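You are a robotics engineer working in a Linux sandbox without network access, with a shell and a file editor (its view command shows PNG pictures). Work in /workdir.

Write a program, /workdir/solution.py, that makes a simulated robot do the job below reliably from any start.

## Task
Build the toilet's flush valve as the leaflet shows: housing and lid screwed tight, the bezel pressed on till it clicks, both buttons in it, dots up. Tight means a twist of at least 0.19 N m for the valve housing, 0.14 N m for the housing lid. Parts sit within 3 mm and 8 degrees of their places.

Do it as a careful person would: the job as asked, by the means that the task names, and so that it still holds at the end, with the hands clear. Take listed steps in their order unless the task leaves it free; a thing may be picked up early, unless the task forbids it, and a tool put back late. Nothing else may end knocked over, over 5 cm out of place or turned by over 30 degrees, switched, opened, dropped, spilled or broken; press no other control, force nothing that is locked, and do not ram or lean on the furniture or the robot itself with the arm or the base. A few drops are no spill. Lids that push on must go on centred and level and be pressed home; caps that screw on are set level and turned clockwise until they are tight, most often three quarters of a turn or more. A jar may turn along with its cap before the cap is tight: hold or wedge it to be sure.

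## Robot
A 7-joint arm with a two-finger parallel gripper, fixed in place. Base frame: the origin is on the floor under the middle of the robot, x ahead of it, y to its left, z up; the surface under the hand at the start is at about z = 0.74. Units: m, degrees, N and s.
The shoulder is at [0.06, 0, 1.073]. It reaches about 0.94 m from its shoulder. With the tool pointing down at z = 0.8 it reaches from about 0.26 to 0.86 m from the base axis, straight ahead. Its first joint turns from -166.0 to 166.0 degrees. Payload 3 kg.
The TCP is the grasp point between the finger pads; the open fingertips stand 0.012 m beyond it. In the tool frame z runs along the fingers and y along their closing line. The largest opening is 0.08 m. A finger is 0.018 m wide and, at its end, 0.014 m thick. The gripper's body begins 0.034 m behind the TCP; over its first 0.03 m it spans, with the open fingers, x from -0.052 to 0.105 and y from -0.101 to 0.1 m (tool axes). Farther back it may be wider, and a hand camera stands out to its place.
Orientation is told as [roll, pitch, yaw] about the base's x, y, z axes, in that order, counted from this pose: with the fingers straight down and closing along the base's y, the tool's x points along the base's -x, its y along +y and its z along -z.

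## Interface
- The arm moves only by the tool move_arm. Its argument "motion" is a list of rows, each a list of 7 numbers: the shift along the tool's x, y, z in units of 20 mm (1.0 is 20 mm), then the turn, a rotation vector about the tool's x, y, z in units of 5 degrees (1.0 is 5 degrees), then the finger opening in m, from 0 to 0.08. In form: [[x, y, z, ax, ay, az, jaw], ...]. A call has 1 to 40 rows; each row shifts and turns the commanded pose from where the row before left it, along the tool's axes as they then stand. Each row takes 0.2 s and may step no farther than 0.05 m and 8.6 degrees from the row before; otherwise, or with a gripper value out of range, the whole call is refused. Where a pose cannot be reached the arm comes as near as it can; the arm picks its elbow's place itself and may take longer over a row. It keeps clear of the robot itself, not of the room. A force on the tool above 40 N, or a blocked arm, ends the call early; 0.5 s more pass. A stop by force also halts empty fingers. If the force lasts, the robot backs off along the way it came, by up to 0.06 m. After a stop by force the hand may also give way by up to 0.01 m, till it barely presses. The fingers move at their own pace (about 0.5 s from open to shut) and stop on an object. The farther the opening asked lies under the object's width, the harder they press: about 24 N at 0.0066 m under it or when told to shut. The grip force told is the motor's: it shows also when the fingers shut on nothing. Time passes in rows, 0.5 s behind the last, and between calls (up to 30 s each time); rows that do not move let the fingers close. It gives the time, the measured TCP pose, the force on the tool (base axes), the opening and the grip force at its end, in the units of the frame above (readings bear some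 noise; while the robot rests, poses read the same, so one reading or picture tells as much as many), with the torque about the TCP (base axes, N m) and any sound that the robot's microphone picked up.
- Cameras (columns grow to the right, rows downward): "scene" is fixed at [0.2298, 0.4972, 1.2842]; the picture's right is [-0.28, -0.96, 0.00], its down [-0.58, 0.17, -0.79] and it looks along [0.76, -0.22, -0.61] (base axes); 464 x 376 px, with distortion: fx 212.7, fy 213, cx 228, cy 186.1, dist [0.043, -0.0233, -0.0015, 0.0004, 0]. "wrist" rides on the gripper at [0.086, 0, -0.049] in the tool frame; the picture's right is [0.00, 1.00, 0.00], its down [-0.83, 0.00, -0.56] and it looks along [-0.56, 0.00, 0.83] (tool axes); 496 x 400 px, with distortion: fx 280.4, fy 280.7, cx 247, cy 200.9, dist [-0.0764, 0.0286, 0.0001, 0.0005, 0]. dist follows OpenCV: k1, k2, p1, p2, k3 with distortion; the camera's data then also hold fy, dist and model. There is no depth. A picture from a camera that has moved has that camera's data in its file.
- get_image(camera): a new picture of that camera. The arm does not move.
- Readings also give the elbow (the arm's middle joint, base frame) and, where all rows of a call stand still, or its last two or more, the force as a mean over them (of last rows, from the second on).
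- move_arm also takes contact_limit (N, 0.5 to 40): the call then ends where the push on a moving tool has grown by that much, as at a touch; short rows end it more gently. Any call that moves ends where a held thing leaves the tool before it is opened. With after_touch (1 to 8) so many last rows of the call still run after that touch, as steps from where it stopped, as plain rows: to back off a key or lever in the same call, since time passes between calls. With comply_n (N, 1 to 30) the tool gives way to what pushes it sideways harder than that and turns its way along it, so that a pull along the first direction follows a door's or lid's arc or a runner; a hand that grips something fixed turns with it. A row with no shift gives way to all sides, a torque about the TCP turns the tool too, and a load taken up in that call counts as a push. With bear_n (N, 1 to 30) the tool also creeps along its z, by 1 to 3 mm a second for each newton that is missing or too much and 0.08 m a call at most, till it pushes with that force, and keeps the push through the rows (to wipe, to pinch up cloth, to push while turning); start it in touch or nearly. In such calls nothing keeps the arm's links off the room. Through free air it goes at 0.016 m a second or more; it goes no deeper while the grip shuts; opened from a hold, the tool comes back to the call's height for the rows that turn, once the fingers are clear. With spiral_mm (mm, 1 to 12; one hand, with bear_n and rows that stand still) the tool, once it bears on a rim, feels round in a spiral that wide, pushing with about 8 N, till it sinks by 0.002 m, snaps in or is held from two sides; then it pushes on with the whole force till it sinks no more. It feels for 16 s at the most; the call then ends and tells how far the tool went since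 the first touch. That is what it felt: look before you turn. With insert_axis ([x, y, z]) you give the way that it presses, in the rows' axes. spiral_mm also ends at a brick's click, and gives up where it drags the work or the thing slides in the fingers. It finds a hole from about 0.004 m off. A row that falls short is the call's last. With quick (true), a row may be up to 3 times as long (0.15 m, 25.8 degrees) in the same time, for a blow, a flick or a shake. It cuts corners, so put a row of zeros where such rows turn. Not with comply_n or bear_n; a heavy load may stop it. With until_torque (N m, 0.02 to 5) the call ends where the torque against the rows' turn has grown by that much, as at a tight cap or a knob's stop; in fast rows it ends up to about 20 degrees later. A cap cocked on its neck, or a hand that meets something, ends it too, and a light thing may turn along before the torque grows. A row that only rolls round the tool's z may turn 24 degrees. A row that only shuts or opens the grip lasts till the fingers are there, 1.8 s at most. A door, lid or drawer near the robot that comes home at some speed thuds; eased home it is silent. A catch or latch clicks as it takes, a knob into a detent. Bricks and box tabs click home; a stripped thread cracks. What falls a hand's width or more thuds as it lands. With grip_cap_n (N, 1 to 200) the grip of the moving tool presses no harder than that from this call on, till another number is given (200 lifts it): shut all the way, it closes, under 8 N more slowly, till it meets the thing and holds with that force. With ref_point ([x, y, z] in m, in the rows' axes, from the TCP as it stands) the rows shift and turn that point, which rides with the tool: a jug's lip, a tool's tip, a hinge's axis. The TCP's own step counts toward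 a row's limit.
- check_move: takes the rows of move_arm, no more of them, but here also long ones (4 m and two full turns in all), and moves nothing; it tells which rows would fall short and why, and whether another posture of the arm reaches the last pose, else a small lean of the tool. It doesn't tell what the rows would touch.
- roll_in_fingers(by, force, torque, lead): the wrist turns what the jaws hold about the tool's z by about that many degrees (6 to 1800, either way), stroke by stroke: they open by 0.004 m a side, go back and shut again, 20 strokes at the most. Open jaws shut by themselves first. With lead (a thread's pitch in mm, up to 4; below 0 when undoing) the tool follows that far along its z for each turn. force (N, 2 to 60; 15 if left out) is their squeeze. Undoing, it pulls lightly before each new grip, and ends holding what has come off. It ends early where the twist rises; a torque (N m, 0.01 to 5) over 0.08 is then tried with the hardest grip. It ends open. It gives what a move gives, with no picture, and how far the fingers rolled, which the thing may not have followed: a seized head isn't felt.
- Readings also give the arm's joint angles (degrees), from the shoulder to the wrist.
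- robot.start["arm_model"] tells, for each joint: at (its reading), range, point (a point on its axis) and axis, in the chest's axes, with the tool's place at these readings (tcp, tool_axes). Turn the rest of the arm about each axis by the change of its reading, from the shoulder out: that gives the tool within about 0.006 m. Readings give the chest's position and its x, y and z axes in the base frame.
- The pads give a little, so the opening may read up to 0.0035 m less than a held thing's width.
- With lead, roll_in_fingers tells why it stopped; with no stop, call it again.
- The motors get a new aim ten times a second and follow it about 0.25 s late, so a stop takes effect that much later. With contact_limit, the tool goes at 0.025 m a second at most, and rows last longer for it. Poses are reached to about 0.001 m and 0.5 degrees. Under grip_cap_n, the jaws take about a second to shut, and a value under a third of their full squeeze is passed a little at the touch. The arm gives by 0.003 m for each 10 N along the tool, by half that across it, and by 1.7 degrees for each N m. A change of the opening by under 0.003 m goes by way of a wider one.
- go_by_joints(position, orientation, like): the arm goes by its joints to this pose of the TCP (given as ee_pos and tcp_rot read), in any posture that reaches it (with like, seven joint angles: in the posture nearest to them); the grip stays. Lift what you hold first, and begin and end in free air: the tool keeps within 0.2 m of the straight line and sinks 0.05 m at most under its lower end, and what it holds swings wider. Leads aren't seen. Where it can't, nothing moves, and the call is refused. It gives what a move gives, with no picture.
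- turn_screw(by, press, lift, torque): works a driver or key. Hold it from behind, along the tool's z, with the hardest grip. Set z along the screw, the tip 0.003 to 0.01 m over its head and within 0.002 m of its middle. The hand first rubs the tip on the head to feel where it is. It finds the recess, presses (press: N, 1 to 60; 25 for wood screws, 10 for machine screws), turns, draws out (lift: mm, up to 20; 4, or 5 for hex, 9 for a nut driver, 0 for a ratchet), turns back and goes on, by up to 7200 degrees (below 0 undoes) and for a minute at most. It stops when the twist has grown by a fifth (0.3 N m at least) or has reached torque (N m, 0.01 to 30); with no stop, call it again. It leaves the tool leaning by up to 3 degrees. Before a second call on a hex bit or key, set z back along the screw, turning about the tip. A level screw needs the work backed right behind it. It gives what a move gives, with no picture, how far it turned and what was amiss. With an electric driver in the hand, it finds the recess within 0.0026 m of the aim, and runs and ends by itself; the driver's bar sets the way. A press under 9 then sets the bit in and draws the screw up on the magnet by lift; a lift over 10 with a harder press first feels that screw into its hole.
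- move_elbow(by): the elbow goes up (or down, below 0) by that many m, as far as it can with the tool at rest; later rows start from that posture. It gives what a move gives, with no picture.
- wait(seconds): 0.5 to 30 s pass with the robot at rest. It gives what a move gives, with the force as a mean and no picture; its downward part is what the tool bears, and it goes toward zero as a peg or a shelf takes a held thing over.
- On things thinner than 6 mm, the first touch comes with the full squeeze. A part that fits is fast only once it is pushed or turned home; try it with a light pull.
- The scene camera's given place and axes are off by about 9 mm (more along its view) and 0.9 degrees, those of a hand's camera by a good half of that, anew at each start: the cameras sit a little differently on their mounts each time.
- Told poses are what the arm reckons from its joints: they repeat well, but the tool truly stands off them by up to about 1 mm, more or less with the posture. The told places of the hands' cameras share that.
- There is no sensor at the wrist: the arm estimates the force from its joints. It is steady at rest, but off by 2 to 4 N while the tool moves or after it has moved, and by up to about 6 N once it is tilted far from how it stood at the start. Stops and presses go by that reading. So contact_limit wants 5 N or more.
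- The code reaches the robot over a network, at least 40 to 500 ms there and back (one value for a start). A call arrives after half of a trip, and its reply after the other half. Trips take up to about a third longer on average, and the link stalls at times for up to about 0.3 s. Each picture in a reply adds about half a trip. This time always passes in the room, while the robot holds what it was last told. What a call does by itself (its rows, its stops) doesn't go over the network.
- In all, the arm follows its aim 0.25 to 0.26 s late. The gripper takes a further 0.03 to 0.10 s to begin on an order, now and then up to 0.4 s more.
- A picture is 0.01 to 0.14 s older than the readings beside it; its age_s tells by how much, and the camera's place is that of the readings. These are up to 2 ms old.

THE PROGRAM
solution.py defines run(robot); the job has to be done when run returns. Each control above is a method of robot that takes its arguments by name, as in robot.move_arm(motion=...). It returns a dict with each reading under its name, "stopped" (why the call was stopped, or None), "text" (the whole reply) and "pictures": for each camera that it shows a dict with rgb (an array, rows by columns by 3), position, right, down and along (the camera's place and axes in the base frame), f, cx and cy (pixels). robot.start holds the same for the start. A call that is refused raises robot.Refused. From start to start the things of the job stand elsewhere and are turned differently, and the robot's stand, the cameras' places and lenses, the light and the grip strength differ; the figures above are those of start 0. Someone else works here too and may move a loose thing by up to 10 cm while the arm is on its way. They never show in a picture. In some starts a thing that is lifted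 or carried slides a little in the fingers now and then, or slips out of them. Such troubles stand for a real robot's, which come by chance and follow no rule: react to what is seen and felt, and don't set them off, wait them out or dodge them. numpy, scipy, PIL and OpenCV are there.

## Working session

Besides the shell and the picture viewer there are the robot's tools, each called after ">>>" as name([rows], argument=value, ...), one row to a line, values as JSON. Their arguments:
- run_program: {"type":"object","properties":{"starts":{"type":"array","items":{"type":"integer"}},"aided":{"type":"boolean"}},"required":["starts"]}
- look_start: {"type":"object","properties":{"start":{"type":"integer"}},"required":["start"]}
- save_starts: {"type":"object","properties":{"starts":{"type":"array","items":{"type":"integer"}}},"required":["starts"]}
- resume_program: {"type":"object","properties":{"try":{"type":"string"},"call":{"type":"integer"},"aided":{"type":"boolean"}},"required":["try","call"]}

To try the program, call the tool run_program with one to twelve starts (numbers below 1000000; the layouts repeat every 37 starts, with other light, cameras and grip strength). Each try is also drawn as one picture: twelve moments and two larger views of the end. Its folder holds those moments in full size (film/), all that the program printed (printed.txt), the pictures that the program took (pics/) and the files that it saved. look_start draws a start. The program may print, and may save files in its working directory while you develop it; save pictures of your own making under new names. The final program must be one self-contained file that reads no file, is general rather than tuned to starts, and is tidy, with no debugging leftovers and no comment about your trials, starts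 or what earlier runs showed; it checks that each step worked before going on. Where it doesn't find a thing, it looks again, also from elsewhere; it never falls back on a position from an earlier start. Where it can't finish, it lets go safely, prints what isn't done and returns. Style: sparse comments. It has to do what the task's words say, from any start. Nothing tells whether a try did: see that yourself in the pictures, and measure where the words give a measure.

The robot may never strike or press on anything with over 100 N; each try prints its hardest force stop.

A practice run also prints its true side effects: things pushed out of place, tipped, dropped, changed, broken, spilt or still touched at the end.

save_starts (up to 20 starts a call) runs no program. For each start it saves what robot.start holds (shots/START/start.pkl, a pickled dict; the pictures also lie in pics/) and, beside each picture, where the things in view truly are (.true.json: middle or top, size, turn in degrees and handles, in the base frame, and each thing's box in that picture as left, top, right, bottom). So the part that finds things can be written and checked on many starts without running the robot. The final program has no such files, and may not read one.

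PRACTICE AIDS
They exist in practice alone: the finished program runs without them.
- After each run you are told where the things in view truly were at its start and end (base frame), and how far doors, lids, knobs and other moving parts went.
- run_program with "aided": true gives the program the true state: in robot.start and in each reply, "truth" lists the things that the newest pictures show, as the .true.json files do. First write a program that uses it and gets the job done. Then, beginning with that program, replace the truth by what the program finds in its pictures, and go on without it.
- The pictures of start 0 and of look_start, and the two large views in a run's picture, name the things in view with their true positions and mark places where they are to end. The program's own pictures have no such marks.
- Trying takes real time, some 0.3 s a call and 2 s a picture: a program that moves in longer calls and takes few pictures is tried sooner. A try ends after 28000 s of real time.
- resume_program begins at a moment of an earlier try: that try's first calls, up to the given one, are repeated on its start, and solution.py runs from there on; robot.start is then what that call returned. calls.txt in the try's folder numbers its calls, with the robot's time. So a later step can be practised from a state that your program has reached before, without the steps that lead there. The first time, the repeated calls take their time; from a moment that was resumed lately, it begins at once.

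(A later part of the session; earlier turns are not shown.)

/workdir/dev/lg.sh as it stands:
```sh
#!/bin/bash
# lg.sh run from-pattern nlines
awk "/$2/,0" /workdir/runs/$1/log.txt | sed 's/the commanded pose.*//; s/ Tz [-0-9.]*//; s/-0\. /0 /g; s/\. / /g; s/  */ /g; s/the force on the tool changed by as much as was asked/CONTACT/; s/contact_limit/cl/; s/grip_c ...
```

```bash
cd /workdir; cat src/h_plan.py src/i_bench.py
```

```text
def held_pose(hold, tool):
    """Where a part is that sits in the fingers as hold says, when the tool is at that pose."""
    return np.r_[tool[:3] + tool_axes(*tool[3:]) @ hold[:3], tool[3], tool[4] + hold[4], hold[5]]


def hold_of(part, tool):
    """How a part sits in the fingers; its pose must be told from the tool's yaw."""
    return np.r_[(part[:3] - tool[:3]) @ tool_axes(*tool[3:]), 0, part[4] - tool[4], part[5]]


def tool_for(hold, place, yaw):
    """The tool pose that stands the held part upright at the place."""
    return np.r_[place - tool_axes(yaw, -hold[4]) @ hold[:3], yaw, -hold[4]]


def hand_depth(tilt):
    """How far over a surface the TCP has to stay for the hand to clear it."""
    corners = np.array([(-9, 12, 1.5), (9, 12, 1.5), (-52, -45, 3.5), (77, -34, 3.5), (97, -50, 3.5), (106, -60, 3.5)])
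    return (corners @ (-np.sin(np.radians(tilt)), np.cos(np.radians(tilt)), 1)).max()


def tool_to_rest(name, hold, place, yaw, tilt):
    """The tool pose that has the held part as low over the place as it and the hand allow."""
    part = held_pose(hold, np.r_[0, 0, 0, yaw, tilt])
    return np.r_[place - np.r_[middle_of(name, part)[:2], min(bottom_of(name, part), -hand_depth(tilt))], yaw, tilt]


def release_tilt(name, hold, aim):
    """A cost, and the tool's tilt at which to let a held part go so that it comes to rest tilted by aim."""
    exact, leeway, rated = wrap(aim - hold[4]), 25 if aim else STEADY[name], [(np.inf, -hold[4])]
    for tilt in np.arange(exact % 3 - 60, 72, 3):
        drop = max(0, hand_depth(tilt) + bottom_of(name, held_pose(hold, np.r_[0, 0, 0, 0, tilt])))
        if abs(tilt - exact) < leeway and drop < 7:
            rated.append((10 * abs(tilt - exact) / leeway + drop + abs(tilt) / 20, tilt))
    return min(rated)


def raised(pose, by):
    return pose + by * np.eye(len(pose))[2]


def yaws(place, wanted=None):
    """The tool's yaws that the wrist allows at a place: a spread, or those that equal the wanted one."""
    low, high = azimuth(place) + YAW_RANGE
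    if wanted is None:
        return list(azimuth(place) + np.arange(-100, 195, 10))
    return [yaw for yaw in [low + (wanted - low) % 360] if yaw < high]


def arm_points(tool):
    """Flange, wrist and raised elbow, and the wrist's axis, which points to the arm's left."""
    way = tool_axes(*tool[3:])[:, 2]
    flange = tool[:3] - WRIST_BACK * way
    inward = back = unit(SHOULDER - flange)
    for _ in range(3):
        aside = unit(back - (back @ way) * way)
        aside *= np.sign(aside @ inward)
        wrist = flange + WRIST_ASIDE * aside
        span, out = np.linalg.norm(wrist - SHOULDER), unit(wrist - SHOULDER)
        ahead = min((UPPER_ARM ** 2 - FOREARM ** 2 + span ** 2) / (2 * span), UPPER_ARM)
        rise, up = np.sqrt(max(UPPER_ARM ** 2 - ahead ** 2, 0)), unit(UP - out[2] * out)
        back = unit((ahead - span + ELBOW_CRANK * rise) * out + (rise + ELBOW_CRANK * (span - ahead)) * up)
    return flange, wrist, SHOULDER + ahead * out + rise * up, np.cross(way, aside)


def spare_reach(tool):
    _, wrist, _, left = arm_points(tool)
    span, rough = np.linalg.norm(wrist - SHOULDER), tool[3] - azimuth(tool)
    roll = rough + wrap(heading(left @ tool_axes(*tool[3:])) - 90 - rough)
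    return min(UPPER_ARM + FOREARM - 3 - span, span - 215) if YAW_RANGE[0] - 4 < roll < YAW_RANGE[1] + 4 else -1.0


def clearance(tool, gap, points, floor, load=None):
    """The least distance from the hand, the arm and a held (name, hold) to the points, and from the arm to the table."""
    axes = tool_axes(*tool[3:])
    local = (points - tool[:3]) @ axes
    local[:, 1] = np.abs(local[:, 1])
    boxes = [((-33, 0, -125), (32, 102, -34)), ((-52, 0, -125), (0, 102, -43)), ((32, 0, -85), (106, 28, -34)),
             ((-10, gap / 2, -9), (10, gap / 2 + 17, 12)), ((-11, gap / 2, -36), (11, gap / 2 + 32, -9))]
    distances = [np.linalg.norm(local - np.clip(local, *box), axis=1).min() for box in boxes]
    flange, wrist, elbow, left = arm_points(tool)
    for start, end, radius in ((tool[:3] - 135 * axes[:, 2], flange - 45 * axes[:, 2], 58), (flange, wrist, 60),
                               (wrist, elbow, 70), (wrist + 85 * left, 0.6 * wrist + 0.4 * elbow + 50 * left, 62)):
        share = np.clip((points - start) @ (end - start) / np.sum((end - start) ** 2), 0, 1)
        distances += [np.linalg.norm(points - start - np.outer(share, end - start), axis=1).min() - radius,
                      min(start[2], end[2]) - radius - floor]
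    if load:
        name, part = load[0], held_pose(load[1], tool)
        x, y, z = ((points - part[:3]) @ part_axes(part)).T
        distances.append(np.hypot(np.maximum(np.hypot(x, y) - RADIUS[name], 0), z - np.clip(z, 0, HEIGHT[name])).min())
    return min(distances)


def lowest(tool, load=None):
    """The height of the lowest point of the hand and a held (name, hold)."""
    return min(tool[2] - hand_depth(tool[4]), bottom_of(load[0], held_pose(load[1], tool)) if load else np.inf)


def poses_along(corners):
    for start, end in zip(corners, corners[1:]):
        steps = int(max(np.linalg.norm(end[:3] - start[:3]) / 15, np.abs(end[3:] - start[3:]).max() / 7)) + 1
        yield from np.linspace(start, end, steps + 1)[1:]


def routes(start, goal, floor):
    """Ways from one tool pose to another, the low and short ones first."""
    def at(pose, z):
        return np.r_[pose[:2], z, pose[3:]]

    way, top = goal[:2] - start[:2], max(start[2], goal[2])
    for low in np.arange(start[2], goal[2] - 30, 30):
        for before in (80, 120, 160):
            foot = np.r_[goal[:2] - before * unit(way), low, goal[3:]]
            if np.linalg.norm(way) > before:
                yield [at(start, low), foot, at(foot, goal[2]), goal]
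    for z in np.arange(top, max(top + 1, floor + 330), 30):
        first, last = at(start, z), at(goal, z)
        hub = np.r_[polar(540, azimuth(first + last - SHOULDER[[0, 1, 2, 0, 0]]))[:2], z]
        yield [first, last, goal]
        yield [first, np.r_[hub, start[3:]], np.r_[hub, goal[3:]], last, goal]


# Heights of each part's foot over the table: where it meets the valve, where it is let go, where it ends.
HEIGHTS = dict(washer=(85, 41, 30), tube=(85, 38, 38), blue=(126, 66, 43), green=(126, 76, 73),
               housing=(126, 26, 20), lid=(126, 106.8, 100), bezel=(134, 121, 121), small=(155, 139, 139),
               large=(165, 139, 139))


class Bench:
    """Knows where things are, looks for them and moves the arm among them."""

    def __init__(self, robot):
        self.robot, self.arm = robot, Arm(robot)
        self.floor, self.wood, self.base, self.leaflet = TABLE, None, None, None
        self.table, self.bare = None, None
        self.loose, self.built, self.load = {}, {}, None

    def seat(self, name):
        bezel = self.built.get("bezel") if name in BUTTONS else None
        place, spin = (self.base[:3], self.base[5] - 90) if bezel is None else (bezel[:3], bezel[5])
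        if name in BUTTONS:
            place = place + BUTTONS[name][0] * towards(spin)
        return upright(np.r_[place[:2], self.floor + HEIGHTS[name][2]], spin)

    def on_valve(self, pose):
        return np.linalg.norm(pose[:2] - self.base[:2]) < 25 and not is_tipped(pose)

    def around(self, *but):
        return [("base", self.base)] + [entry for entry in self.built.items() if entry[0] not in but]

    def overview(self, middle):
        near = [viewpoint(polar(500, middle + aside), 380, middle + 2 * aside, 20) for aside in (38, 0, -38)]
        far = [viewpoint(polar(750, middle + aside), 380, middle + aside, 12) for aside in (-30, 0, 30)]
        beyond = [viewpoint(polar(770, middle + aside), 380, middle + aside + 180, 25) for aside in (30, 0, -30)]
        return near + far + beyond

    def outskirts(self, middle):
        return [viewpoint(polar(radius, middle + aside), 370, middle + aside + yaw, 22)
                for radius, yaw, asides in ((430, 0, (-75, -50, -20, 20, 50, 75)), (660, 90, (60, 35, 12, -12, -35, -60)))
                for aside in asides]

    def tour(self, poses):
        views = []
        for pose in poses:
            if self.leaflet is None:
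                self.arm.move(pose)
            elif not self.travel(pose, must=False):
                continue
            views.append(self.arm.look())
        return views

    def base_in(self, views):
        score, xy = max((found for view in views for found in base_candidates(view)), key=lambda found: found[0])
        return np.r_[xy, self.floor] if score > 0.28 else None

    def survey(self):
        arm, pictures = self.arm, self.robot.start["pictures"]
        base = self.base_in([View(pictures["scene"]), View(pictures["wrist"], gap=arm.gap)])
        arm.look()
        arm.move(np.r_[arm.pose[:2], max(arm.pose[2], TABLE + 290), arm.pose[3:]])
        middle = azimuth(arm.pose if base is None else base)
        views = self.tour(self.overview(middle))
        base = self.base_in(views)
        if base is None:
            views += self.tour(self.outskirts(middle))
            base = self.base_in(views)
        if base is None:
            raise Trouble("the base plate is not to be seen")
        arm.move(viewpoint(base, 380, azimuth(base) + 175, 20))
        close = self.tour([viewpoint(base + 15 * UP, distance, azimuth(base) + yaw, tilt)
                           for distance, yaw, tilt in ((280, 175, 10), (240, 90, 15), (220, 0, 0), (240, -90, 15))])
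        views += close
        self.floor = base[2] = calibrate(views, base) or TABLE
        self.wood = np.median(np.concatenate([view.tones[wood_mask(view) > 0] for view in views]), axis=0)
        self.base, match = fit(["base"], upright(base), close, (14, 14, 0, 0, 0, 0), search=(0, 1))
        if match < 0.3:
            raise Trouble("the base plate is not seen clearly")
        self.base = max((fit(["base", "plate"], upright(self.base[:3], spin), close, (1, 1, 0, 0, 0, 6), search=(5,))
                         for spin in azimuth(base) + np.arange(-84, 90, 12)), key=lambda found: found[1])[0]
        self.leaflet = locate_leaflet(views, self.wood, base)
        if self.leaflet is None:
            self.leaflet = np.r_[(base + 170 * towards(self.base[5]))[:2], self.base[5]]
        self.table = Grid(polar(550, azimuth(base)), 700, 2.0)
        self.bare = seen_as("wood", views, self.wood, self.table, self.floor)[0].max(0)
        self.notice(LOOKS, views, self.table)

    def in_field(self, xy):
        """Which places are in reach and not under the leaflet."""
        back, aside = np.moveaxis((xy - self.leaflet[:2]) @ turn("z", self.leaflet[2])[:2, :2], -1, 0)
        radius = np.linalg.norm(xy - SHOULDER[:2], axis=-1)
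        return ((back < 0) | (np.abs(aside) > LEAFLET_WIDTH / 2)) & (radius > 290) & (radius < 950)

    def standing(self):
        return [name for name, pose in self.loose.items() if not is_tipped(pose) and pose[2] < self.floor + 3]

    def notice(self, names, views, grid):
        """Notes where the views show the named parts standing, and returns those that they show."""
        allowed = self.in_field(grid.xy) & ~grid.within(self.base, 70)
        found = {name: locate(name, views, self.wood, grid, self.floor, allowed) for name in names}
        found = {name: pose for name, pose in found.items() if pose is not None}
        self.loose.update(found)
        return found

    def leads(self, name, views, grid):
        """Places of the table or the plate at which the views show something like the part."""
        lugs = [placed(lug.skin(), self.base) for lug in SHAPES["plate"][1:]]
        places = traces(name, views, self.wood, grid, self.floor, self.clouds() + lugs, placed(SKIN["plate"], self.base))
        return [place for place in places
                if self.in_field(place[:2]) and self.bare[self.table.within(place, 110)].mean() > 0.3]

    def make_out(self, name, place, views):
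        """How well, and in which pose, the part fits what the views show at the place."""
        if len(views) < 2:
            return 0.0, None
        for view in views:
            discount(view, ["base", "plate"], self.base, self.built.items())
        places = [place]
        if place[2] < self.floor + 1 and np.abs((place - self.base[:3]) @ part_axes(self.base)).max() < 70 + HEIGHT[name] / 2:
            places.append(place + PLATE * UP)
        pose, match = fit_fallen(name, places, views, self.wood, self.around() + list(self.loose.items()))
        return match, pose

    def study(self, name, place):
        """Looks at a place from all sides; if the part is there, notes how it lies."""
        self.loose.pop(name, None)
        first, views = azimuth(place) - 90, []
        for yaw in sorted(first + np.arange(0, 360, 90), reverse=bool(self.arm.pose[3] > first + 135)):
            for distance, tilt in ((240, -5), (290, 0), (330, 15)):
                if self.travel(viewpoint(place + 15 * UP, distance, yaw, tilt), must=False):
                    views.append(self.arm.look())
                    break
        if views and place[2] < self.floor + 1:
            near = [lead for lead in self.leads(name, views, Grid(place, 120, 1.0)) if np.linalg.norm(lead - place) < 70]
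            place = near[0] if near else place
        match, pose = self.make_out(name, place, views)
        if match > 0.24:
            self.loose[name] = pose
        return name in self.loose

    def inspect(self, name):
        """Looks at the valve from two sides; returns the part's pose if it is on it, else None."""
        seat, views = self.seat(name), []
        first = np.clip(self.arm.pose[3], *(azimuth(seat) + YAW_RANGE))
        for yaw in (first, first + (100 if first < azimuth(seat) + 45 else -100)):
            views += self.tour([np.r_[seat[:2], self.over(name), yaw, 0]])
        others, oriented = self.around(name), name in ORIENTED
        for height in np.arange(seat[2], self.floor + HEIGHTS[name][0] + 5, 20):
            pose, match = fit([name], np.r_[seat[:2], height, seat[3:]], views, (1.5, 1.5, 12, 0, 0, 8 * oriented),
                              others, (2, 5)[:1 + oriented])
            if name in BUTTONS:
                dots = mark_evidence(name, pose, views, [colours(view, self.wood) for view in views], others)
                match = match + 0.1 if dots > 0.1 else 0
            if match > 0.29:
                return pose
        return None

    def over(self, name):
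        """A height at which the hand is clear of the valve with that part on it."""
        return self.floor + max(HEIGHTS[name][0], HEIGHTS[name][2] + HEIGHT[name]) + 35

    def search(self, name, near):
        """Looks for a part: about where it was, on the valve, over the table, then farther out."""
        self.loose.pop(name, None)
        spot = polar(np.clip(np.linalg.norm(near[:2] - SHOULDER[:2]), 420, 760), azimuth(near))
        close = [viewpoint(spot, 380, azimuth(spot) + yaw, 22) for yaw in (0, 90, 180)]
        for poses in (close, self.overview(azimuth(self.base)), self.outskirts(azimuth(self.base))):
            views = self.tour(poses)
            if not views:
                continue
            self.notice(self.standing(), views, self.table)
            places = self.leads(name, views, self.table)[:4]
            if name in self.notice([name], views, self.table):
                seen = self.loose.pop(name)[:3]
                places = [seen] + [place for place in places if np.linalg.norm(place - seen) > 20]
            rated = [self.make_out(name, place, nearest_views(views, place, 3)) for place in places]
            for match, pose in sorted(rated, key=lambda found: -found[0]):
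                if match > 0.17 and self.study(name, np.r_[middle_of(name, pose)[:2], self.floor]):
                    return
            if poses is close and set(self.built) == set(list(HEIGHTS)[:list(HEIGHTS).index(name)]):
                pose = self.inspect(name)
                if pose is not None:
                    self.loose[name] = pose
                    return
        if name not in BUTTONS or "bezel" not in self.built or not self.study(name, placed(34 * UP, self.built["bezel"])):
            raise Lost(f"the {name} is not to be found")

    def clouds(self, *but):
        """Points on the leaflet, the valve and the parts, thing by thing."""
        aside, up = np.mgrid[-1:1:36j, 0:LEAFLET_HEIGHT:22j].reshape(2, -1)
        face = np.c_[up * np.tan(np.radians(LEAFLET_LEAN)) - 5, aside * (LEAFLET_WIDTH / 2 + 5), up]
        prop = np.c_[LEAFLET_DEPTH - face[:, 0] / 2, face[:, 1:]][::2]
        things = {"base": self.base, **self.loose, **self.built}
        return ([placed(np.r_[face, prop], upright(np.r_[self.leaflet[:2], self.floor], self.leaflet[2]))]
                + [placed(SKIN[name], pose) for name, pose in things.items() if name not in but])

    def obstacles(self, *but):
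        plate = np.r_[lifted(np.mgrid[-65:66:6.5, -65:66:6.5].reshape(2, -1).T, PLATE - 4.5),
                      lifted(np.mgrid[-12:13:6, -85:86:6.8].reshape(2, -1).T, 3)]
        return np.concatenate([placed(plate, self.base)] + self.clouds(*but))

    def travel(self, goal, must=True):
        """Moves to a pose by a way that keeps clear of everything known."""
        arm, points = self.arm, self.obstacles()

        def room(pose):
            return clearance(pose, arm.gap, points, self.floor, self.load)

        margin = min(15, room(arm.pose) - 1, room(goal) - 1)
        reach = min(0, spare_reach(arm.pose) - 1)
        level = min(self.floor + 10, lowest(arm.pose, self.load) - 1, lowest(goal, self.load) - 1)
        for route in routes(arm.pose, goal, self.floor) if room(goal) > 0 and spare_reach(goal) > reach else ():
            if all(spare_reach(pose) > reach and lowest(pose, self.load) > level and room(pose) > margin
                   for pose in poses_along([arm.pose] + route)):
                if arm.move(*route, speed=150 if self.load else 220):
                    return True
                break
        if must:
            raise Trouble("the arm did not get where it should")
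        return False
```

```bash
cd /workdir; cat src/j_job.py
```

```text
# How far over its foot each standing part is gripped, and how wide it is there.
GRIP_HEIGHT = dict(washer=13.5, tube=73, blue=29, green=19, housing=80, lid=13.5, bezel=31, small=29, large=29)
WIDTH = dict(washer=43, tube=21, blue=43, green=39, housing=56, lid=59, bezel=54, small=37, large=42.2)
HOVER = 65

# A square grasp has the pads flat on the part, so that it can be turned and fitted; any other only moves it.
# rest is how the part is to lie once put down: yaw from the tool's, tilt and spin.
Grasp = namedtuple("Grasp", "cost tool jaw square rest")


class Handler(Bench):
    """Picks parts up, carries them, and stands them on the table."""

    def __init__(self, robot):
        super().__init__(robot)
        self.grasp, self.fallen, self.failed = None, {}, []

    def fitting_yaws(self, name, hold):
        """The yaws at which the hand has room to fit a part that it holds so, the best first."""
        seat, points, rated = self.seat(name), self.obstacles(name, "base", *self.built), []
        for yaw in yaws(seat, seat[5] - hold[5] if name in ORIENTED else None):
            tool = tool_for(hold, np.r_[seat[:2], self.floor + HEIGHTS[name][1]], yaw)
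            room = clearance(tool, WIDTH[name] + 16, points, self.floor)
            if room > 5 and spare_reach(tool) > 0:
                rated.append((abs(yaw - self.arm.pose[3]) / 10 - min(room, 30), yaw))
        return [yaw for _, yaw in sorted(rated)]

    def standing_grasps(self, name, any_way):
        part = self.loose[name]
        waist = placed(np.r_[BUTTONS[name][1] if name in BUTTONS else 0, 0, GRIP_HEIGHT[name]], part)
        options = [(abs(yaw - azimuth(part) - 30) / 25, yaw) for yaw in yaws(part)]
        if name in BUTTONS:
            options = [(0, yaw) for half in (0, 180) for yaw in yaws(part, part[5] + half)]
        for (cost, yaw), tilt in product(options, (0, -15, 15, 25, 30, 35, 40, 45) if any_way else (0,)):
            for short in (0, 5) if tilt > 25 and name != "washer" else (0,):
                tool = np.r_[waist - short * towards(azimuth(part)), yaw, tilt]
                tool[2] = max(tool[2], part[2] + hand_depth(tilt))
                yield Grasp(cost + abs(tilt) / 5 + short, tool, WIDTH[name] + 16, True, (0, 0, part[5] - yaw))

    def righting_grasps(self, name):
        """Grasps that stand a lying part up, or lay down one that is on its head."""
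        part = self.loose[name]
        height = TIPPED[name].get(abs(nearest_rest(name, part)), GRIP_HEIGHT[name])
        waist = placed(np.r_[BUTTONS[name][1] if name in BUTTONS else 0, 0, height], part)
        options = [yaw for half in (0, 180) for yaw in yaws(part, part[3] + half)]
        inverted = nearest_rest(name, part) == 180
        for yaw in yaws(part)[::2] if inverted and name not in BUTTONS else options:
            for tilt, aim in product((-32, -25, -15, 0, 15, 25, 35, 45, 52), (90, -90) if inverted else (0,)):
                tool = np.r_[waist[:2], max(waist[2], bottom_of(name, part) + hand_depth(tilt)), yaw, tilt]
                hold = hold_of(told_from(yaw, name, part), tool)
                cost = release_tilt(name, hold, aim)[0] + abs(tilt) / 20
                if cost < np.inf:
                    yield Grasp(cost, tool, WIDTH[name] + 16, True, (0, aim, hold[5]))

    def rough_grasps(self, name):
        part = self.loose[name]
        skin, shifts = placed(SKIN[name], part), (0, 30, -20) if HEIGHT[name] > 60 else (0,)
        for shift, askew in product(shifts, range(0, 360, 10)) if name in BUTTONS or is_tipped(part) else ():
            waist, quarter = placed((HEIGHT[name] / 2 + shift) * UP, part), 90 * round(askew / 90)
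            for yaw in yaws(part, part[3] + part[5] - askew):
                along, across, _ = np.abs((skin - waist) @ turn("z", yaw)).T
                jaw = 2 * across[along < 16].max() + 14
                for tilt, lift in product((0, -15, -25, 15, 30, 45) if jaw < OPEN + 4 else (), (0, 6, 12)):
                    tool = np.r_[waist[:2], max(waist[2], skin[:, 2].min() + hand_depth(tilt)) + lift, yaw, tilt]
                    cost = 12 + 40 * is_tipped(part) + abs(askew - quarter) / 2.5 + abs(shift / 10) + abs(tilt / 5) + lift
                    if tool[2] - 12 < waist[2] + 2:
                        yield Grasp(cost, tool, min(jaw, OPEN), False, (quarter, nearest_rest(name, part), 0))

    def best_grasp(self, name, any_way, ignoring=None, rough=True):
        """With any_way, the handiest grasp of all; without, the handiest that is fit for taking the part to the valve."""
        part, points, best = self.loose[name], self.obstacles(name, ignoring), None
        grasps = list(self.rough_grasps(name)) if any_way and rough else []
        if not is_tipped(part):
            grasps += self.standing_grasps(name, any_way)
        elif any_way:
            grasps += self.righting_grasps(name)
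        for grasp in sorted(grasps, key=lambda grasp: grasp.cost):
            tool, limit = grasp.tool, best.cost if best else np.inf
            reach = min(spare_reach(tool), spare_reach(raised(tool, HOVER)))
            cost = grasp.cost + max(0, 12 - reach) + 25 * sum(np.abs(tool - other).max() < 12 for other in self.failed)
            if reach < (0 if any_way else 6) or cost >= limit:
                continue
            room = min(clearance(raised(tool, by), grasp.jaw, points, self.floor) for by in (0, HOVER / 2, HOVER))
            cost += max(0, 20 - room)
            if room > 5 and cost < limit:
                if any_way or self.fitting_yaws(name, hold_of(told_from(tool[3], name, part), tool)):
                    best = grasp._replace(cost=cost)
        return best

    def see_again(self, name):
        """Takes a picture from over a part and notes where it and its neighbours are; tells if it shows."""
        view, before, standing = self.arm.look(), self.loose[name], self.standing()
        found = self.notice(standing, [view], Grid(before, 130, 2.0))
        if name in standing:
            return name in found
        pose, match = fit([name], before, [view], (3, 3, 0, 2 * is_tipped(before), 0, 0), self.around(), (), HEIGHT[name] / 2)
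        self.loose[name] = pose
        return match > 0.13

    def pick(self, name, any_way=False):
        """Lifts a part; returns False if it has no grasp of the kind asked for."""
        arm = self.arm
        for _ in range(6):
            if name not in self.loose:
                self.search(name, self.base)
            grasp, before = self.best_grasp(name, any_way), self.loose[name]
            if grasp is None:
                return False
            arm.grip(grasp.jaw)
            if not self.travel(raised(grasp.tool, HOVER), must=False):
                self.failed.append(grasp.tool)
                continue
            if not self.see_again(name):
                self.search(name, before)
                continue
            now = self.loose[name]
            turned = wrap(now[3] + now[5] - before[3] - before[5]) * (name in BUTTONS or is_tipped(now))
            tool = grasp.tool + np.r_[middle_of(name, now) - middle_of(name, before), turned, 0]
            room = clearance(tool, arm.gap, self.obstacles(name), self.floor)
            if np.abs(tool - grasp.tool).max() > 10 or room < 3:
                continue
            arm.move(raised(tool, HOVER - 10))
            if arm.move(tool, contact_limit=12) and self.close_on(name, grasp):
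                self.carry(raised(arm.pose, 20), speed=60)
                return True
            self.failed.append(grasp.tool)
            arm.grip(grasp.jaw)
            arm.move(raised(arm.pose, HOVER))
            if not self.on_valve(now) and not self.study(name, np.r_[middle_of(name, now)[:2], self.floor]):
                self.search(name, now)
        raise Trouble(f"the {name} could not be gripped")

    def close_on(self, name, grasp):
        arm, square, spin = self.arm, grasp.square, 4 * (name in ORIENTED and not is_tipped(self.loose[name]))
        seen = told_from(arm.pose[3], name, self.loose[name])
        if square:
            part, scan = seen, (0, 1, 5)[:2 + (spin > 0)]
            seen, match = fit([name], part, [arm.look()], (4, 4, 0, 0, 0, spin), search=scan)
            if match < 0.15:
                return False
            arm.move(arm.pose + np.r_[seen[:3] - part[:3], 0, 0], contact_limit=12)
        arm.grip(0)
        if not (WIDTH[name] - 6 < arm.gap < WIDTH[name] + 2 if square else arm.gap > 3):
            return False
        view = arm.look()
        seen = told_from(arm.pose[3], name, seen)
        if square:
            seen = max((fit([name], seen, [view], (2, 2, 0.5, 0, 0, spin), search=scan) for scan in ((), (0, 1))),
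                       key=lambda found: found[1])[0]
        self.load, self.grasp = (name, hold_of(seen, arm.pose)), grasp
        del self.loose[name]
        return True

    def check_hold(self):
        if "left the tool" in (self.arm.reply["stopped"] or ""):
            self.arm.stay(3)
        if self.arm.gap < 3:
            name, self.load = self.load[0], None
            self.fallen[name] = self.arm.pose
            raise Trouble(f"the {name} slipped out")

    def carry(self, *poses, **options):
        self.arm.move(*poses, **options)
        self.check_hold()

    def bring(self, goal):
        arrived = self.travel(goal, must=False)
        self.check_hold()
        return arrived

    def look_at_hold(self):
        """Takes a picture and notes how the held part now sits in the fingers."""
        view = self.arm.look()
        self.check_hold()
        name, hold = self.load
        expected, spin = held_pose(hold, self.arm.pose), 6 * (name == "bezel")
        pivot = (self.arm.pose[:3] - expected[:3]) @ part_axes(expected)[:, 2]

        def slid(down, scan):
            return fit([name], raised(expected, -down), [view], (3, 1, 4, 0, 8, spin), (), scan, pivot)

        seen, match = fit([name], expected, [view], (0.3, 0.3, 0.1, 0, 0.1, spin), pivot=pivot)
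        tries = [slid(0, ()), slid(2, (0, 2, 4))] + [slid(down, (0, 2, 4)) for down in (8, 14) if match < 0.2]
        moved, better = max(tries, key=lambda found: found[1])
        self.grasp = self.grasp._replace(square=max(match, better) > 0.14)
        seen = moved if self.grasp.square and better > 1.2 * match + 0.03 else np.r_[expected[:5], seen[5]]
        self.load = name, hold_of(seen, self.arm.pose)
        return view, seen

    def let_go(self, rise):
        self.arm.grip(self.arm.gap + 14)
        self.load = None
        self.arm.move(raised(self.arm.pose, rise), speed=100)

    def free_spots(self, start):
        """Bare places of the table within easy reach, the nearest to start and the base first."""
        grid = self.table
        free = (grid.ring_mean(self.bare, 0, 70) > 0.9) & grid.within(SHOULDER, 700) & ~grid.within(SHOULDER, 400)
        free &= ~grid.within(self.base, 160)
        spots, points = lifted(grid.xy[::14, ::14][free[::14, ::14]], self.floor), self.obstacles()
        reach = np.where(points[:, 2] > self.floor + 40, 125, 70)
        cost = [np.linalg.norm(spot - start[:3]) + np.linalg.norm(spot - self.base[:3]) / 2
                + 10 * max(0, (reach - np.linalg.norm(points[:, :2] - spot[:2], axis=1)).max()) for spot in spots]
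        return spots[np.argsort(cost)]

    def resting_pose(self, spot, tool):
        yaw, tilt, spin = self.grasp.rest
        return resting(self.load[0], spot, tool[3] + yaw, tilt, spin)

    def places_to_rest(self):
        """Spots and tool poses for putting the held part down; first those where it can well be taken again."""
        arm, (name, hold), points = self.arm, self.load, self.obstacles()
        cost, tilt = release_tilt(name, hold, self.grasp.rest[1])
        tilt = tilt if self.grasp.square and cost < np.inf else arm.pose[4]
        for choosy, spot in product((True, False), self.free_spots(arm.pose)[:120]):
            same = arm.pose[3] + azimuth(spot) - azimuth(arm.pose)
            for yaw in sorted(yaws(spot)[::2], key=lambda yaw: abs(yaw - same)):
                tool = tool_to_rest(name, hold, spot, yaw, tilt)
                if spare_reach(tool) > 10 and clearance(tool, OPEN, points, self.floor, self.load) > 15:
                    self.loose[name] = self.resting_pose(spot, tool)
                    again = self.best_grasp(name, is_tipped(self.loose[name]), rough=False)
                    del self.loose[name]
                    if again and again.cost < 12 or not choosy:
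                        yield spot, tool
                        break

    def set_down(self):
        """Puts the held part on a free spot, as upright as the grasp allows."""
        name = self.load[0]
        for spot, tool in islice(self.places_to_rest(), 0, 30, 5):
            if self.bring(raised(tool, 20 if self.grasp.square else 35)):
                break
        else:
            raise Trouble(f"there is no room to put the {name} down")
        if self.grasp.square:
            self.look_at_hold()
            cost, tilt = release_tilt(name, self.load[1], self.grasp.rest[1])
            tilt = np.clip(tilt, tool[4] - 8, tool[4] + 8) if cost < np.inf else tool[4]
            tool = tool_to_rest(name, self.load[1], spot, tool[3], tilt)
        self.carry(raised(tool, 15 if self.grasp.square else 30), raised(tool, -1), contact_limit=7)
        pose = self.resting_pose(spot, tool)
        self.let_go(HOVER)
        if self.grasp.square and not is_tipped(pose):
            self.loose[name] = pose
        elif not self.study(name, spot):
            self.fallen[name] = spot

    def fetch(self, name):
        """Takes a part with the fingers straight down, first moving it or what is in its way."""
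        for _ in range(8):
            if self.pick(name):
                return
            if not self.pick(name, any_way=True):
                blocking = [other for other in self.loose if other != name and self.best_grasp(name, True, other)]
                if not any(self.pick(other, any_way=True) for other in blocking):
                    break
            self.tidy_up()
        raise Trouble(f"the {name} is out of reach")

    def tidy_up(self):
        """Puts down what the hand holds, and finds what has fallen."""
        if self.load:
            self.set_down()
        for name in list(self.fallen):
            self.arm.grip(OPEN)
            self.search(name, self.fallen.pop(name))
```

```bash
cd /workdir; cat src/k_run.py
```

```text
THREADED = ("housing", "lid")
PITCH, RUNNING_GRIP, TIGHTENING_GRIP, TIGHT = 4.0, 13, 22, 0.3


class Job(Handler):
    """Fits the parts, one after the other."""

    def clear_the_way(self):
        """Moves the parts that the hand could not take once the valve stands tall."""
        order = list(HEIGHTS)
        for name in order[order.index("lid"):]:
            built, self.built = self.built, {other: self.seat(other) for other in order[:order.index(name)]}
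            awkward = name in self.loose and self.best_grasp(name, False) is None
            self.built = built
            if awkward and self.pick(name, any_way=True):
                self.tidy_up()

    def line_up(self, name):
        """Holds the part just over its place, by what the pictures show of both."""
        arm, seat = self.arm, self.seat(name)
        place = np.r_[seat[:2], self.floor + HEIGHTS[name][0] + 10]
        choices = self.fitting_yaws(name, self.load[1])
        if not choices or not self.bring(raised(tool_for(self.load[1], place, choices[0]), 12)):
            raise Trouble(f"there is no room to fit the {name}")
        yaw, mark = choices[0], "bezel" if name in BUTTONS else "base"
        for _ in range(4):
            view, seen = self.look_at_hold()
            if not self.grasp.square or abs(self.load[1][4]) > 14:
                raise Trouble(f"the {name} sits askew in the fingers")
            known = dict(self.around())[mark]
            found, match = fit([mark], known, [view], (1, 1, 0, 0, 0, 0), self.around(mark)[1:] + [(name, seen)])
            if match > 0.2:
                place[:2] = seat[:2] + found[:2] - known[:2]
            if name in ORIENTED:
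                yaw += wrap(seat[5] - self.load[1][5] - yaw)
            goal = tool_for(self.load[1], place, yaw)
            settled = np.linalg.norm(goal[:3] - arm.pose[:3]) < 0.6 and np.abs(goal[3:] - arm.pose[3:]).max() < 1
            self.carry(goal, speed=50)
            if settled:
                break

    def foot(self):
        return held_pose(self.load[1], self.arm.pose)[2] - self.floor

    def insert(self, name):
        """Lowers the held part onto the valve as far as the hand goes with it."""
        arm, release = self.arm, HEIGHTS[name][1]
        rests = name not in ("washer", "blue", "green")
        for aside in (0, 0, 0.8, -0.8):
            self.line_up(name)
            top = arm.pose + np.r_[aside * towards(arm.pose[3]), 0, 0]
            arm.heard.clear()
            self.carry(top, raised(top, release - 3 * rests - self.foot()), speed=40, contact_limit=12)
            if name == "bezel" and not arm.heard:
                self.carry(raised(arm.pose, release - 7 - self.foot()), speed=20, contact_limit=25)
            if self.foot() < release + 2 and (name != "bezel" or arm.heard):
                return
            self.carry(top, speed=50)
        raise Trouble(f"the {name} does not go on")

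    def screw(self, name, height):
        """Turns a part clockwise, stroke by stroke, till the pads slip on it under a measured grip."""
        arm, home = self.arm, self.floor + HEIGHTS[name][2] + GRIP_HEIGHT[name]

        def twist(by, **options):
            arm.move(np.r_[arm.pose[:2], max(arm.pose[2] - PITCH * by / 360, home), arm.pose[3] - by, 0], **options)
            return arm.reply["torque"][2]

        for _ in range(7):
            arm.grip(WIDTH[name] + 12)
            arm.look()
            arm.move(*(np.r_[self.base[:2], height, yaw, 0] for yaw in (arm.pose[3], azimuth(self.base) + 185)))
            arm.grip(0, cap=RUNNING_GRIP)
            twist(210, until_torque=0.3)
            arm.grip(0, cap=TIGHTENING_GRIP)
            twists = [twist(6) for _ in range(4)]
            while 0.15 < np.mean(twists[-4:]) < TIGHT and len(twists) < 13:
                twists.append(twist(6))
            height = arm.pose[2]
            if np.mean(twists[-4:]) >= TIGHT:
                return True
        return False

    def is_seated(self, name, pose):
        off = pose - self.seat(name)
        return self.on_valve(pose) and np.abs(off[:3]).max() < 2.5 and (name not in ORIENTED or abs(wrap(off[5])) < 6)

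    def put_on(self, name):
        """Takes a part to the valve and makes it fast there; tells whether that worked."""
        if name == "housing":
            self.clear_the_way()
        pose = self.loose.get(name)
        there = pose is not None and self.on_valve(pose) and pose[2] < self.floor + HEIGHTS[name][1] + 2.5
        if there and name in THREADED:
            self.arm.grip(WIDTH[name] + 12)
            self.travel(np.r_[self.base[:2], self.over(name), azimuth(self.base) + 185, 0])
        elif not there or name == "bezel" or not self.is_seated(name, pose):
            self.fetch(name)
            self.insert(name)
            pose, self.load = held_pose(self.load[1], self.arm.pose), None
        fast = name not in THREADED or self.screw(name, pose[2] + GRIP_HEIGHT[name])
        self.let_go(max(0, self.over(name) - self.arm.pose[2]))
        self.loose[name] = self.seat(name)
        pose = self.inspect(name)
        if pose is None:
            self.fallen[name] = self.base
        elif fast and self.is_seated(name, pose):
            self.built[name] = pose if name == "bezel" else self.seat(name)
            del self.loose[name]
        else:
            self.loose[name] = pose
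        return name in self.built

    def add(self, name):
        """Fits a part, starting afresh when it falls or does not end up in its place."""
        for _ in range(8):
            try:
                self.tidy_up()
                if self.put_on(name):
                    return
                reason = f"the {name} does not sit fast in its place"
            except Lost:
                raise
            except Trouble as trouble:
                reason = str(trouble)
        raise Trouble(reason)

    def withdraw(self):
        """Puts down what the hand still holds and takes the hand up out of the way."""
        if self.load:
            with suppress(Trouble):
                self.set_down()
        if self.load:
            self.arm.move(np.r_[self.arm.pose[:2], self.floor + 10, self.arm.pose[3:]], contact_limit=7)
            self.let_go(HOVER)
        if self.table is not None:
            self.travel(np.r_[polar(450, azimuth(self.base))[:2], self.floor + 330, azimuth(self.base), 0], must=False)


def run(robot):
    job = Job(robot)
    try:
        job.survey()
        for name in HEIGHTS:
            job.add(name)
        print("The valve is built.")
    except (Trouble, robot.Refused) as trouble:
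        print(f"Stopped: {trouble}. Not fitted: {', '.join(name for name in HEIGHTS if name not in job.built)}.")
    job.withdraw()
```

>>> run_program(starts=[3,10], aided=true)

```text
start 3: the program ran to its end; ended at 1212 s after 605 calls; force stops 0; side effects: none; picture: runs/018_start3/film.png
truly, at the start (base frame, m): seal washer middle [0.725, 0.175, 0.744], turned 167.0 degrees; overflow tube middle [0.674, 0.271, 0.784], turned 20.0 degrees; blue float middle [0.512, 0.252, 0.755], turned 67.0 degrees; green float middle [0.618, -0.144, 0.75], turned -101.0 degrees; large flush button middle [0.717, -0.034, 0.753], turned 72.0 degrees; small flush button middle [0.507, 0.416, 0.753], turned 48.0 degrees; valve housing middle [0.473, 0.097, 0.786], turned -161.0 degrees; housing lid middle [0.779, -0.194, 0.757], turned 167.0 degrees; button bezel middle [0.752, 0.332, 0.757], turned 112.0 degrees
truly, at the end (base frame, m): seal washer middle [0.725, 0.175, 0.744], turned 167.0 degrees; overflow tube middle [0.674, 0.271, 0.784], turned 20.0 degrees; blue float middle [0.512, 0.252, 0.755], turned 67.0 degrees; green float middle [0.618, -0.144, 0.75], turned -101.0 degrees; large flush button middle [0.518, -0.07, 0.753], turned 151.0 degrees; valve housing middle [0.473, 0.097, 0.786], turned -161.0 degrees; housing lid middle [0.714, -0.098, 0.757], turned 124.0 degrees; button bezel middle [0.752, 0.332, 0.757], turned 112.0 degrees; leaflet middle [0.926, 0.105, 0.873], turned -87.0 degrees
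small tilt 90 ok 129; large tilt -90 ok 224; small tilt -90 ok 108; large tilt 180 ok 340; #497 the bezel could not be gripped
bezel FAIL the bezel could not be gripped; lid tilt 180 ok 163;

start 10: the program ran to its end; ended at 813 s after 388 calls; force stops 0; side effects: none; picture: runs/018_start10/film.png
truly, at the start (base frame, m): seal washer middle [0.482, 0.049, 0.744], turned -38.0 degrees; overflow tube middle [0.682, 0.029, 0.784], turned 95.0 degrees; blue float middle [0.453, 0.248, 0.755], turned -174.0 degrees; green float middle [0.737, 0.279, 0.75], turned -79.0 degrees; large flush button middle [0.619, -0.035, 0.753], turned 77.0 degrees; small flush button middle [0.759, 0.352, 0.753], turned 45.0 degrees; valve housing middle [0.472, 0.432, 0.786], turned 41.0 degrees; housing lid middle [0.562, -0.172, 0.757], turned -72.0 degrees; button bezel middle [0.507, 0.33, 0.757], turned -155.0 degrees
truly, at the end (base frame, m): seal washer middle [0.482, 0.049, 0.744], turned -38.0 degrees; overflow tube middle [0.682, 0.029, 0.784], turned 95.0 degrees; blue float middle [0.453, 0.248, 0.755], turned -174.0 degrees; green float middle [0.737, 0.279, 0.75], turned -79.0 degrees; large flush button middle [0.56, -0.067, 0.753], turned 12.0 degrees; small flush button middle [0.596, 0.272, 0.748], turned 63.0 degrees; valve housing middle [0.472, 0.432, 0.786], turned 41.0 degrees; housing lid middle [0.562, -0.172, 0.757], turned -72.0 degrees; button bezel middle [0.507, 0.33, 0.757], turned -155.0 degrees; leaflet middle [0.929, 0.09, 0.873], turned -96.0 degrees
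small tilt -90 ok 250; #298 the large is not to be found
large FAIL the large is not to be found; #340 the small is not to be found
small FAIL the small is not to be found; #364 the large is not to be found
large FAIL the large is not to be found; #376 the bezel could not be gripped
bezel FAIL the bezel could not be gripped; #388 the lid could not be gripped
lid FAIL the lid could not be gripped;
```

```bash
cd /workdir; dev/lg.sh 018_start3 "=== drop bezel" 110 190
```

```text
=== drop bezel
> pick bezel 
 grasp 2 [751 331 772 -4 0.] True [ 0 0 116.]
 #486 t=1001 stay {'cap': 200} [523.9 -74.6 834.6] [ 0 0 151.] F [2 1 1.] gap 70.0 0.1 
 #487 t=1006 mv22 [739.8 315 866.9] [0 0 2.] F [ 2 0 -0.] gap 70.0 0.0 out of reach, approached as far as the arm can: row 21 (row 21: joint 1 at its end (1 is at the shoulder); short by 0.0
 grasp 6 [751 331 772 206 0.] True [ 0 0 -94.]
 #488 t=1008 stay {'cap': 200} [740.1 314.8 867.1] [0 0 2.] F [ 1 0 -1.] gap 70.0 0.0 
 #489 t=1009 mv28 [740.9 313 867 ] [0 0 2.] F [2 1 0.] gap 70.0 0.0 out of reach, approached as far as the arm can: row 2 (row 2: joint 1 at its end (1 is at the shoulder); short by 0.002 m 
 grasp 27 [751 331 772 -4 0.] True [ 0 0 116.]
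 #490 t=1011 stay {'cap': 200} [740.9 313 867 ] [0 0 2.] F [2 0 0.] gap 70.0 0.1 
 #491 t=1012 mv3 [741.6 313.8 868 ] [0 0 1.] F [2 0 0.] gap 70.0 0.0 out of reach, approached as far as the arm can: row 2 (row 2: joint 1 at its end (1 is at the shoulder); short by 0.02 m 
 grasp 31 [751 331 772 206 0.] True [ 0 0 -94.]
 #492 t=1013 stay {'cap': 200} [741.5 313.6 867.8] [0 0 1.] F [2 0 1.] gap 70.0 0.0 
 #493 t=1015 mv28 [742.5 312.5 867.9] [ 0 0 17.] F [2 0 2.] gap 70.0 0.1 out of reach, approached as far as the arm can: row 4 (row 4: joint 1 at its end (1 is at the shoulder); short by 0.0
 grasp 52 [751 331 772 -4 0.] True [ 0 0 116.]
 #494 t=1016 stay {'cap': 200} [742.4 312.6 867.8] [ 0 0 17.] F [2 1 2.] gap 70.0 0.0 
 #495 t=1017 mv5 [742.8 311.9 867.5] [0 0 16.] F [1 1 1.] gap 70.0 0.1 out of reach, approached as far as the arm can: row 2 (row 2: joint 1 at its end (1 is at the shoulder); short by 0.007
 grasp 56 [751 331 772 206 0.] True [ 0 0 -94.]
 #496 t=1019 stay {'cap': 200} [742.9 311.9 867.7] [0 0 16.] F [2 1 1.] gap 70.0 0.1 
 #497 t=1020 mv26 [743.5 311.4 867.5] [ 0 0 28.] F [ 2 0 1.] gap 70.0 0.0 out of reach, approached as far as the arm can: row 3 (row 3: joint 1 at its end (1 is at the shoulder); short by 0.
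!! trouble the bezel could not be gripped
> tidy_up 
=== drop lid
> pick lid 
 grasp 0 [ 778 -194 755 15 0.] True [ 0 0 -15.]
 #498 t=1022 stay {'cap': 200} [743.5 311.4 867.4] [ 0 0 28.] F [ 2 0 1.] gap 75.0 0.0 
 #499 t=1026 mv15 [ 777.8 -194.4 818.9] [ 0 0 15.] F [3 0 3.] gap 75.0 0.0 
 noticed lid[ 778.3 -193.7 0 ]
 #502 t=1029 mv1 [ 778.8 -193.8 809.2] [ 0 0 15.] F [2 2 1.] gap 75.0 0.1 
 #503 t=1032 mv2 {'cl': 12} [ 779 -193.7 754.8] [ 0 0 15.] F [1 0 0.] gap 75.0 0.0 
 fit@close_on #505 ['lid'] d [ 0.16 0.13 0 0 0 0 ] q=0.61
 #506 t=1034 mv1 {'cl': 12} [ 778.8 -193.6 754.6] [ 0 0 15.] F [1 0 0.] gap 75.0 0.0 
 #507 t=1036 stay {'cap': 200} [ 778.8 -193.6 754.4] [ 0 0 15.] F [ 1 0 -0.] gap 57.6 41.7 
 fit@close_on #509 ['lid'] d [ 0.09 0.47 0.13 0 0 0 ] q=0.60
 fit@close_on #509 ['lid'] d [ 0.09 0.47 0.13 0 0 0 ] q=0.60
 #510 t=1038 mv2 [ 779.1 -194.3 774.5] [ 0 0 15.] F [ 2 0 1.] gap 57.6 40.9 
 #511 t=1039 mv2 [ 779.1 -194.2 824.7] [ 0 0 15.] F [2 2 1.] gap 57.6 40.9 
 #512 t=1046 mv29 [ 742.2 -155.3 831.3] [0 66 97.] F [0 -1 2.] gap 57.6 41.3 
 #513 t=1048 stay {'cap': 200} [ 742.1 -155.3 831.3] [0 66 97.] F [0 0 2.] gap 71.6 0.1 
 #514 t=1049 mv5 [ 741.9 -154.7 911.4] [0 66 97.] F [ 0 0 3.] gap 71.6 0.1 
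> tidy_up 
 #515 t=1051 stay {'cap': 200} [ 742 -154.5 911.2] [0 66 97.] F [ 0 0 3.] gap 79.6 0.1 
> search lid 
 #516 t=1057 mv27 [ 723.5 -150.5 1033.3] [ 0 22 -13.] F [4 1 1.] gap 79.6 0.2 
 #519 t=1062 mv14 [ 737.8 -173.5 1033.9] [0 22 77.] F [2 1 2.] gap 79.6 0.2 
 #522 t=1066 mv14 [ 759.6 -158.7 1033.5] [ 0 22 168.] F [ 2 1 -0.] gap 79.6 0.0 
 noticed washer[723.4 174.1 0 ] green[ 616.6 -143.9 0 ] large[516.7 -70.5 150.6]
 leads [734 -92.]
 noticed
 made out q=0.53 [734 -96 758.] [ 1 180 0.]
> study lid 
 #525 t=1084 mv9 [ 796.2 -103.7 900.8] [ 0 -5 172.] F [ 2 -1 1.] gap 79.6 0.0 
 #528 t=1089 mv14 [ 726 -157 900.5] [0 -5 82.] F [3 1 3.] gap 79.6 0.1 
 #531 t=1094 mv14 [673 -87.6 900.7] [ 0 -5 -8.] F [2 1 1.] gap 79.6 0.1 
 #534 t=1098 mv14 [742.7 -35.5 900.5] [ 0 -5 -98.] F [ 2 -1 4.] gap 79.6 0.0 
 leads [734 -95.]
 made out q=0.56 [734 -95 758.] [ 1 180 0.]
 studied lid True (array([733.6, -95.3, 757.9]), array([ 1., 180., 0.])) truth [([0.735, -0.095, 0.757], 126.0, 180)]
> pick lid 
> pick lid {'any_way': True}
 grasp 5 [734 -95 765 72 -32.] True [ 0 -90 71.]
 #537 t=1108 stay {'cap': 200} [742.6 -35.7 900.5] [ 0 -5 -98.] F [ 2 -1 3.] gap 74.6 0.1 
 #538 t=1113 mv25 [734.6 -94.7 829.4] [ 0 -32 72.] F [2 2 1.] gap 74.6 0.1 
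 noticed
 fit@see_again #540 ['lid'] d [-0.35 -0.28 0 0.02 0 0 ] q=0.54
 #541 t=1117 mv1 [734 -95.6 819.5] [ 0 -32 72.] F [2 1 2.] gap 74.6 0.1 
 #542 t=1120 mv2 {'cl': 12} [733.5 -95.3 764.4] [ 0 -32 72.] F [4 0 1.] gap 74.6 0.0 
 fit@close_on #544 ['lid'] d [ 0.37 0.01 0 0 0 0 ] q=0.38
 #545 t=1122 mv1 {'cl': 12} [733.6 -95.4 764.7] [ 0 -32 72.] F [3 0 1.] gap 74.6 0.1 
 #546 t=1123 stay {'cap': 200} [733.6 -95.4 764.7] [ 0 -32 72.] F [3 0 1.] gap 57.5 41.3 
 fit@close_on #548 ['lid'] d [-0.66 0.37 0.08 0 0 0 ] q=0.46
 fit@close_on #548 ['lid'] d [-0.65 0.38 0.1 0 0 0 ] q=0.45
 #549 t=1125 mv2 [734 -96 784.9] [ 1 -32 72.] F [ 3 -1 -1.] gap 57.5 41.0 
> tidy_up 
> set_down 
 #550 t=1129 mv15 [712.7 -92.6 790.7] [ 0 58 112.] F [ 2 0 2.] gap 57.5 40.9 
 fit@look_at_hold #552 ['lid'] d [-0.07 -0.03 -0.01 0 0.02 0 ] q=0.38
 fit@slid #552 ['lid'] d [ 0.03 -0.25 -0.24 0 0.81 0 ] q=0.42
 fit@slid #552 ['lid'] d [ 0.04 -0.25 1.74 0 0.82 0 ] q=0.42
 #553 t=1132 mv2 {'cl': 7} [711 -91.1 769.6] [ 0 58 112.] F [ 3 0 1.] gap 57.5 41.2 
 #554 t=1134 stay {'cap': 200} [710.9 -91.2 769.5] [ 0 58 112.] F [3 0 2.] gap 71.4 0.2 
 #555 t=1135 mv4 [711.4 -92.1 834.6] [ 0 58 112.] F [ 1 -2 0.] gap 71.4 0.1 
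> study lid 
 #556 t=1139 mv14 [ 774 -107.1 899.8] [ 0 -5 171.] F [ 4 -1 0.] gap 71.4 0.2 
 #559 t=1143 mv14 [ 705 -159.4 900.8] [ 0 -5 82.] F [2 0 1.] gap 71.4 0.0 
 #562 t=1148 mv14 [653.3 -90.1 901.1] [ 0 -5 -9.] F [4 1 1.] gap 71.4 0.1 
 #565 t=1153 mv14 [722.9 -37.9 900.4] [ 0 -5 -99.] F [2 1 1.] gap 71.4 0.1 
 leads [ 709 -152.]
 made out q=0.37 [ 713 -147 764.] [ 55 125 0.]
 studied lid True (array([ 712.8, -146.9, 763.8]), array([ 55., 125., 0.])) truth [([0.714, -0.147, 0.762], -165.0, 127)]
> pick lid 
> pick lid {'any_way': True}
 grasp 23 [ 710 -150 767 55 45.] True [0 0 0.]
 #568 t=1160 stay {'cap': 200} [722.9 -38.2 900.5] [ 0 -5 -99.] F [2 1 1.] gap 75.5 0.1 
 #569 t=1166 mv24 [ 711.2 -149.9 831.7] [ 0 45 55.] F [3 1 1.] gap 75.5 0.1 
 noticed green[ 617.2 -143.2 0 ]
 fit@see_again #571 ['lid'] d [ 0.14 0.66 0 -0.55 0 0 ] q=0.32
 #572 t=1169 mv1 [ 711.7 -149.9 821.7] [ 0 45 54.] F [ 1 -1 0.] gap 75.5 0.1 
 #573 t=1172 mv2 {'cl': 12} [ 712 -150.1 767.2] [ 0 45 54.] F [2 1 0.] gap 75.5 0.1 
 fit@close_on #575 ['lid'] d [ 0.18 -0.49 0 0 0 0 ] q=0.30
 #576 t=1174 mv1 {'cl': 12} [ 712 -150.2 767.2] [ 0 45 54.] F [2 1 0.] gap 75.5 0.0 
 #577 t=1175 stay {'cap': 200} [ 712 -150.2 767.1] [ 0 45 54.] F [2 1 0.] gap 57.6 40.9 
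 fit@close_on #579 ['lid'] d [ 0.11 -0.08 -0.05 0 0 0 ] q=0.29
 fit@close_on #579 ['lid'] d [ 0.11 -0.08 -0.05 0 0 0 ] q=0.29
 #580 t=1178 mv2 [ 711.6 -150.3 786.3] [ 0 45 54.] F [2 1 0.] gap 57.6 40.6 
> tidy_up 
> set_down 
 #581 t=1182 mv15 [ 714.6 -129.8 789.7] [ 0 -41 109.] F [ 3 1 -1.] gap 57.6 40.9 
 fit@look_at_hold #583 ['lid'] d [0 0.07 0 0 0.01 0 ] q=0.33
 fit@slid #583 ['lid'] d [-0.01 0.19 0.53 0 1.53 0 ] q=0.39
```

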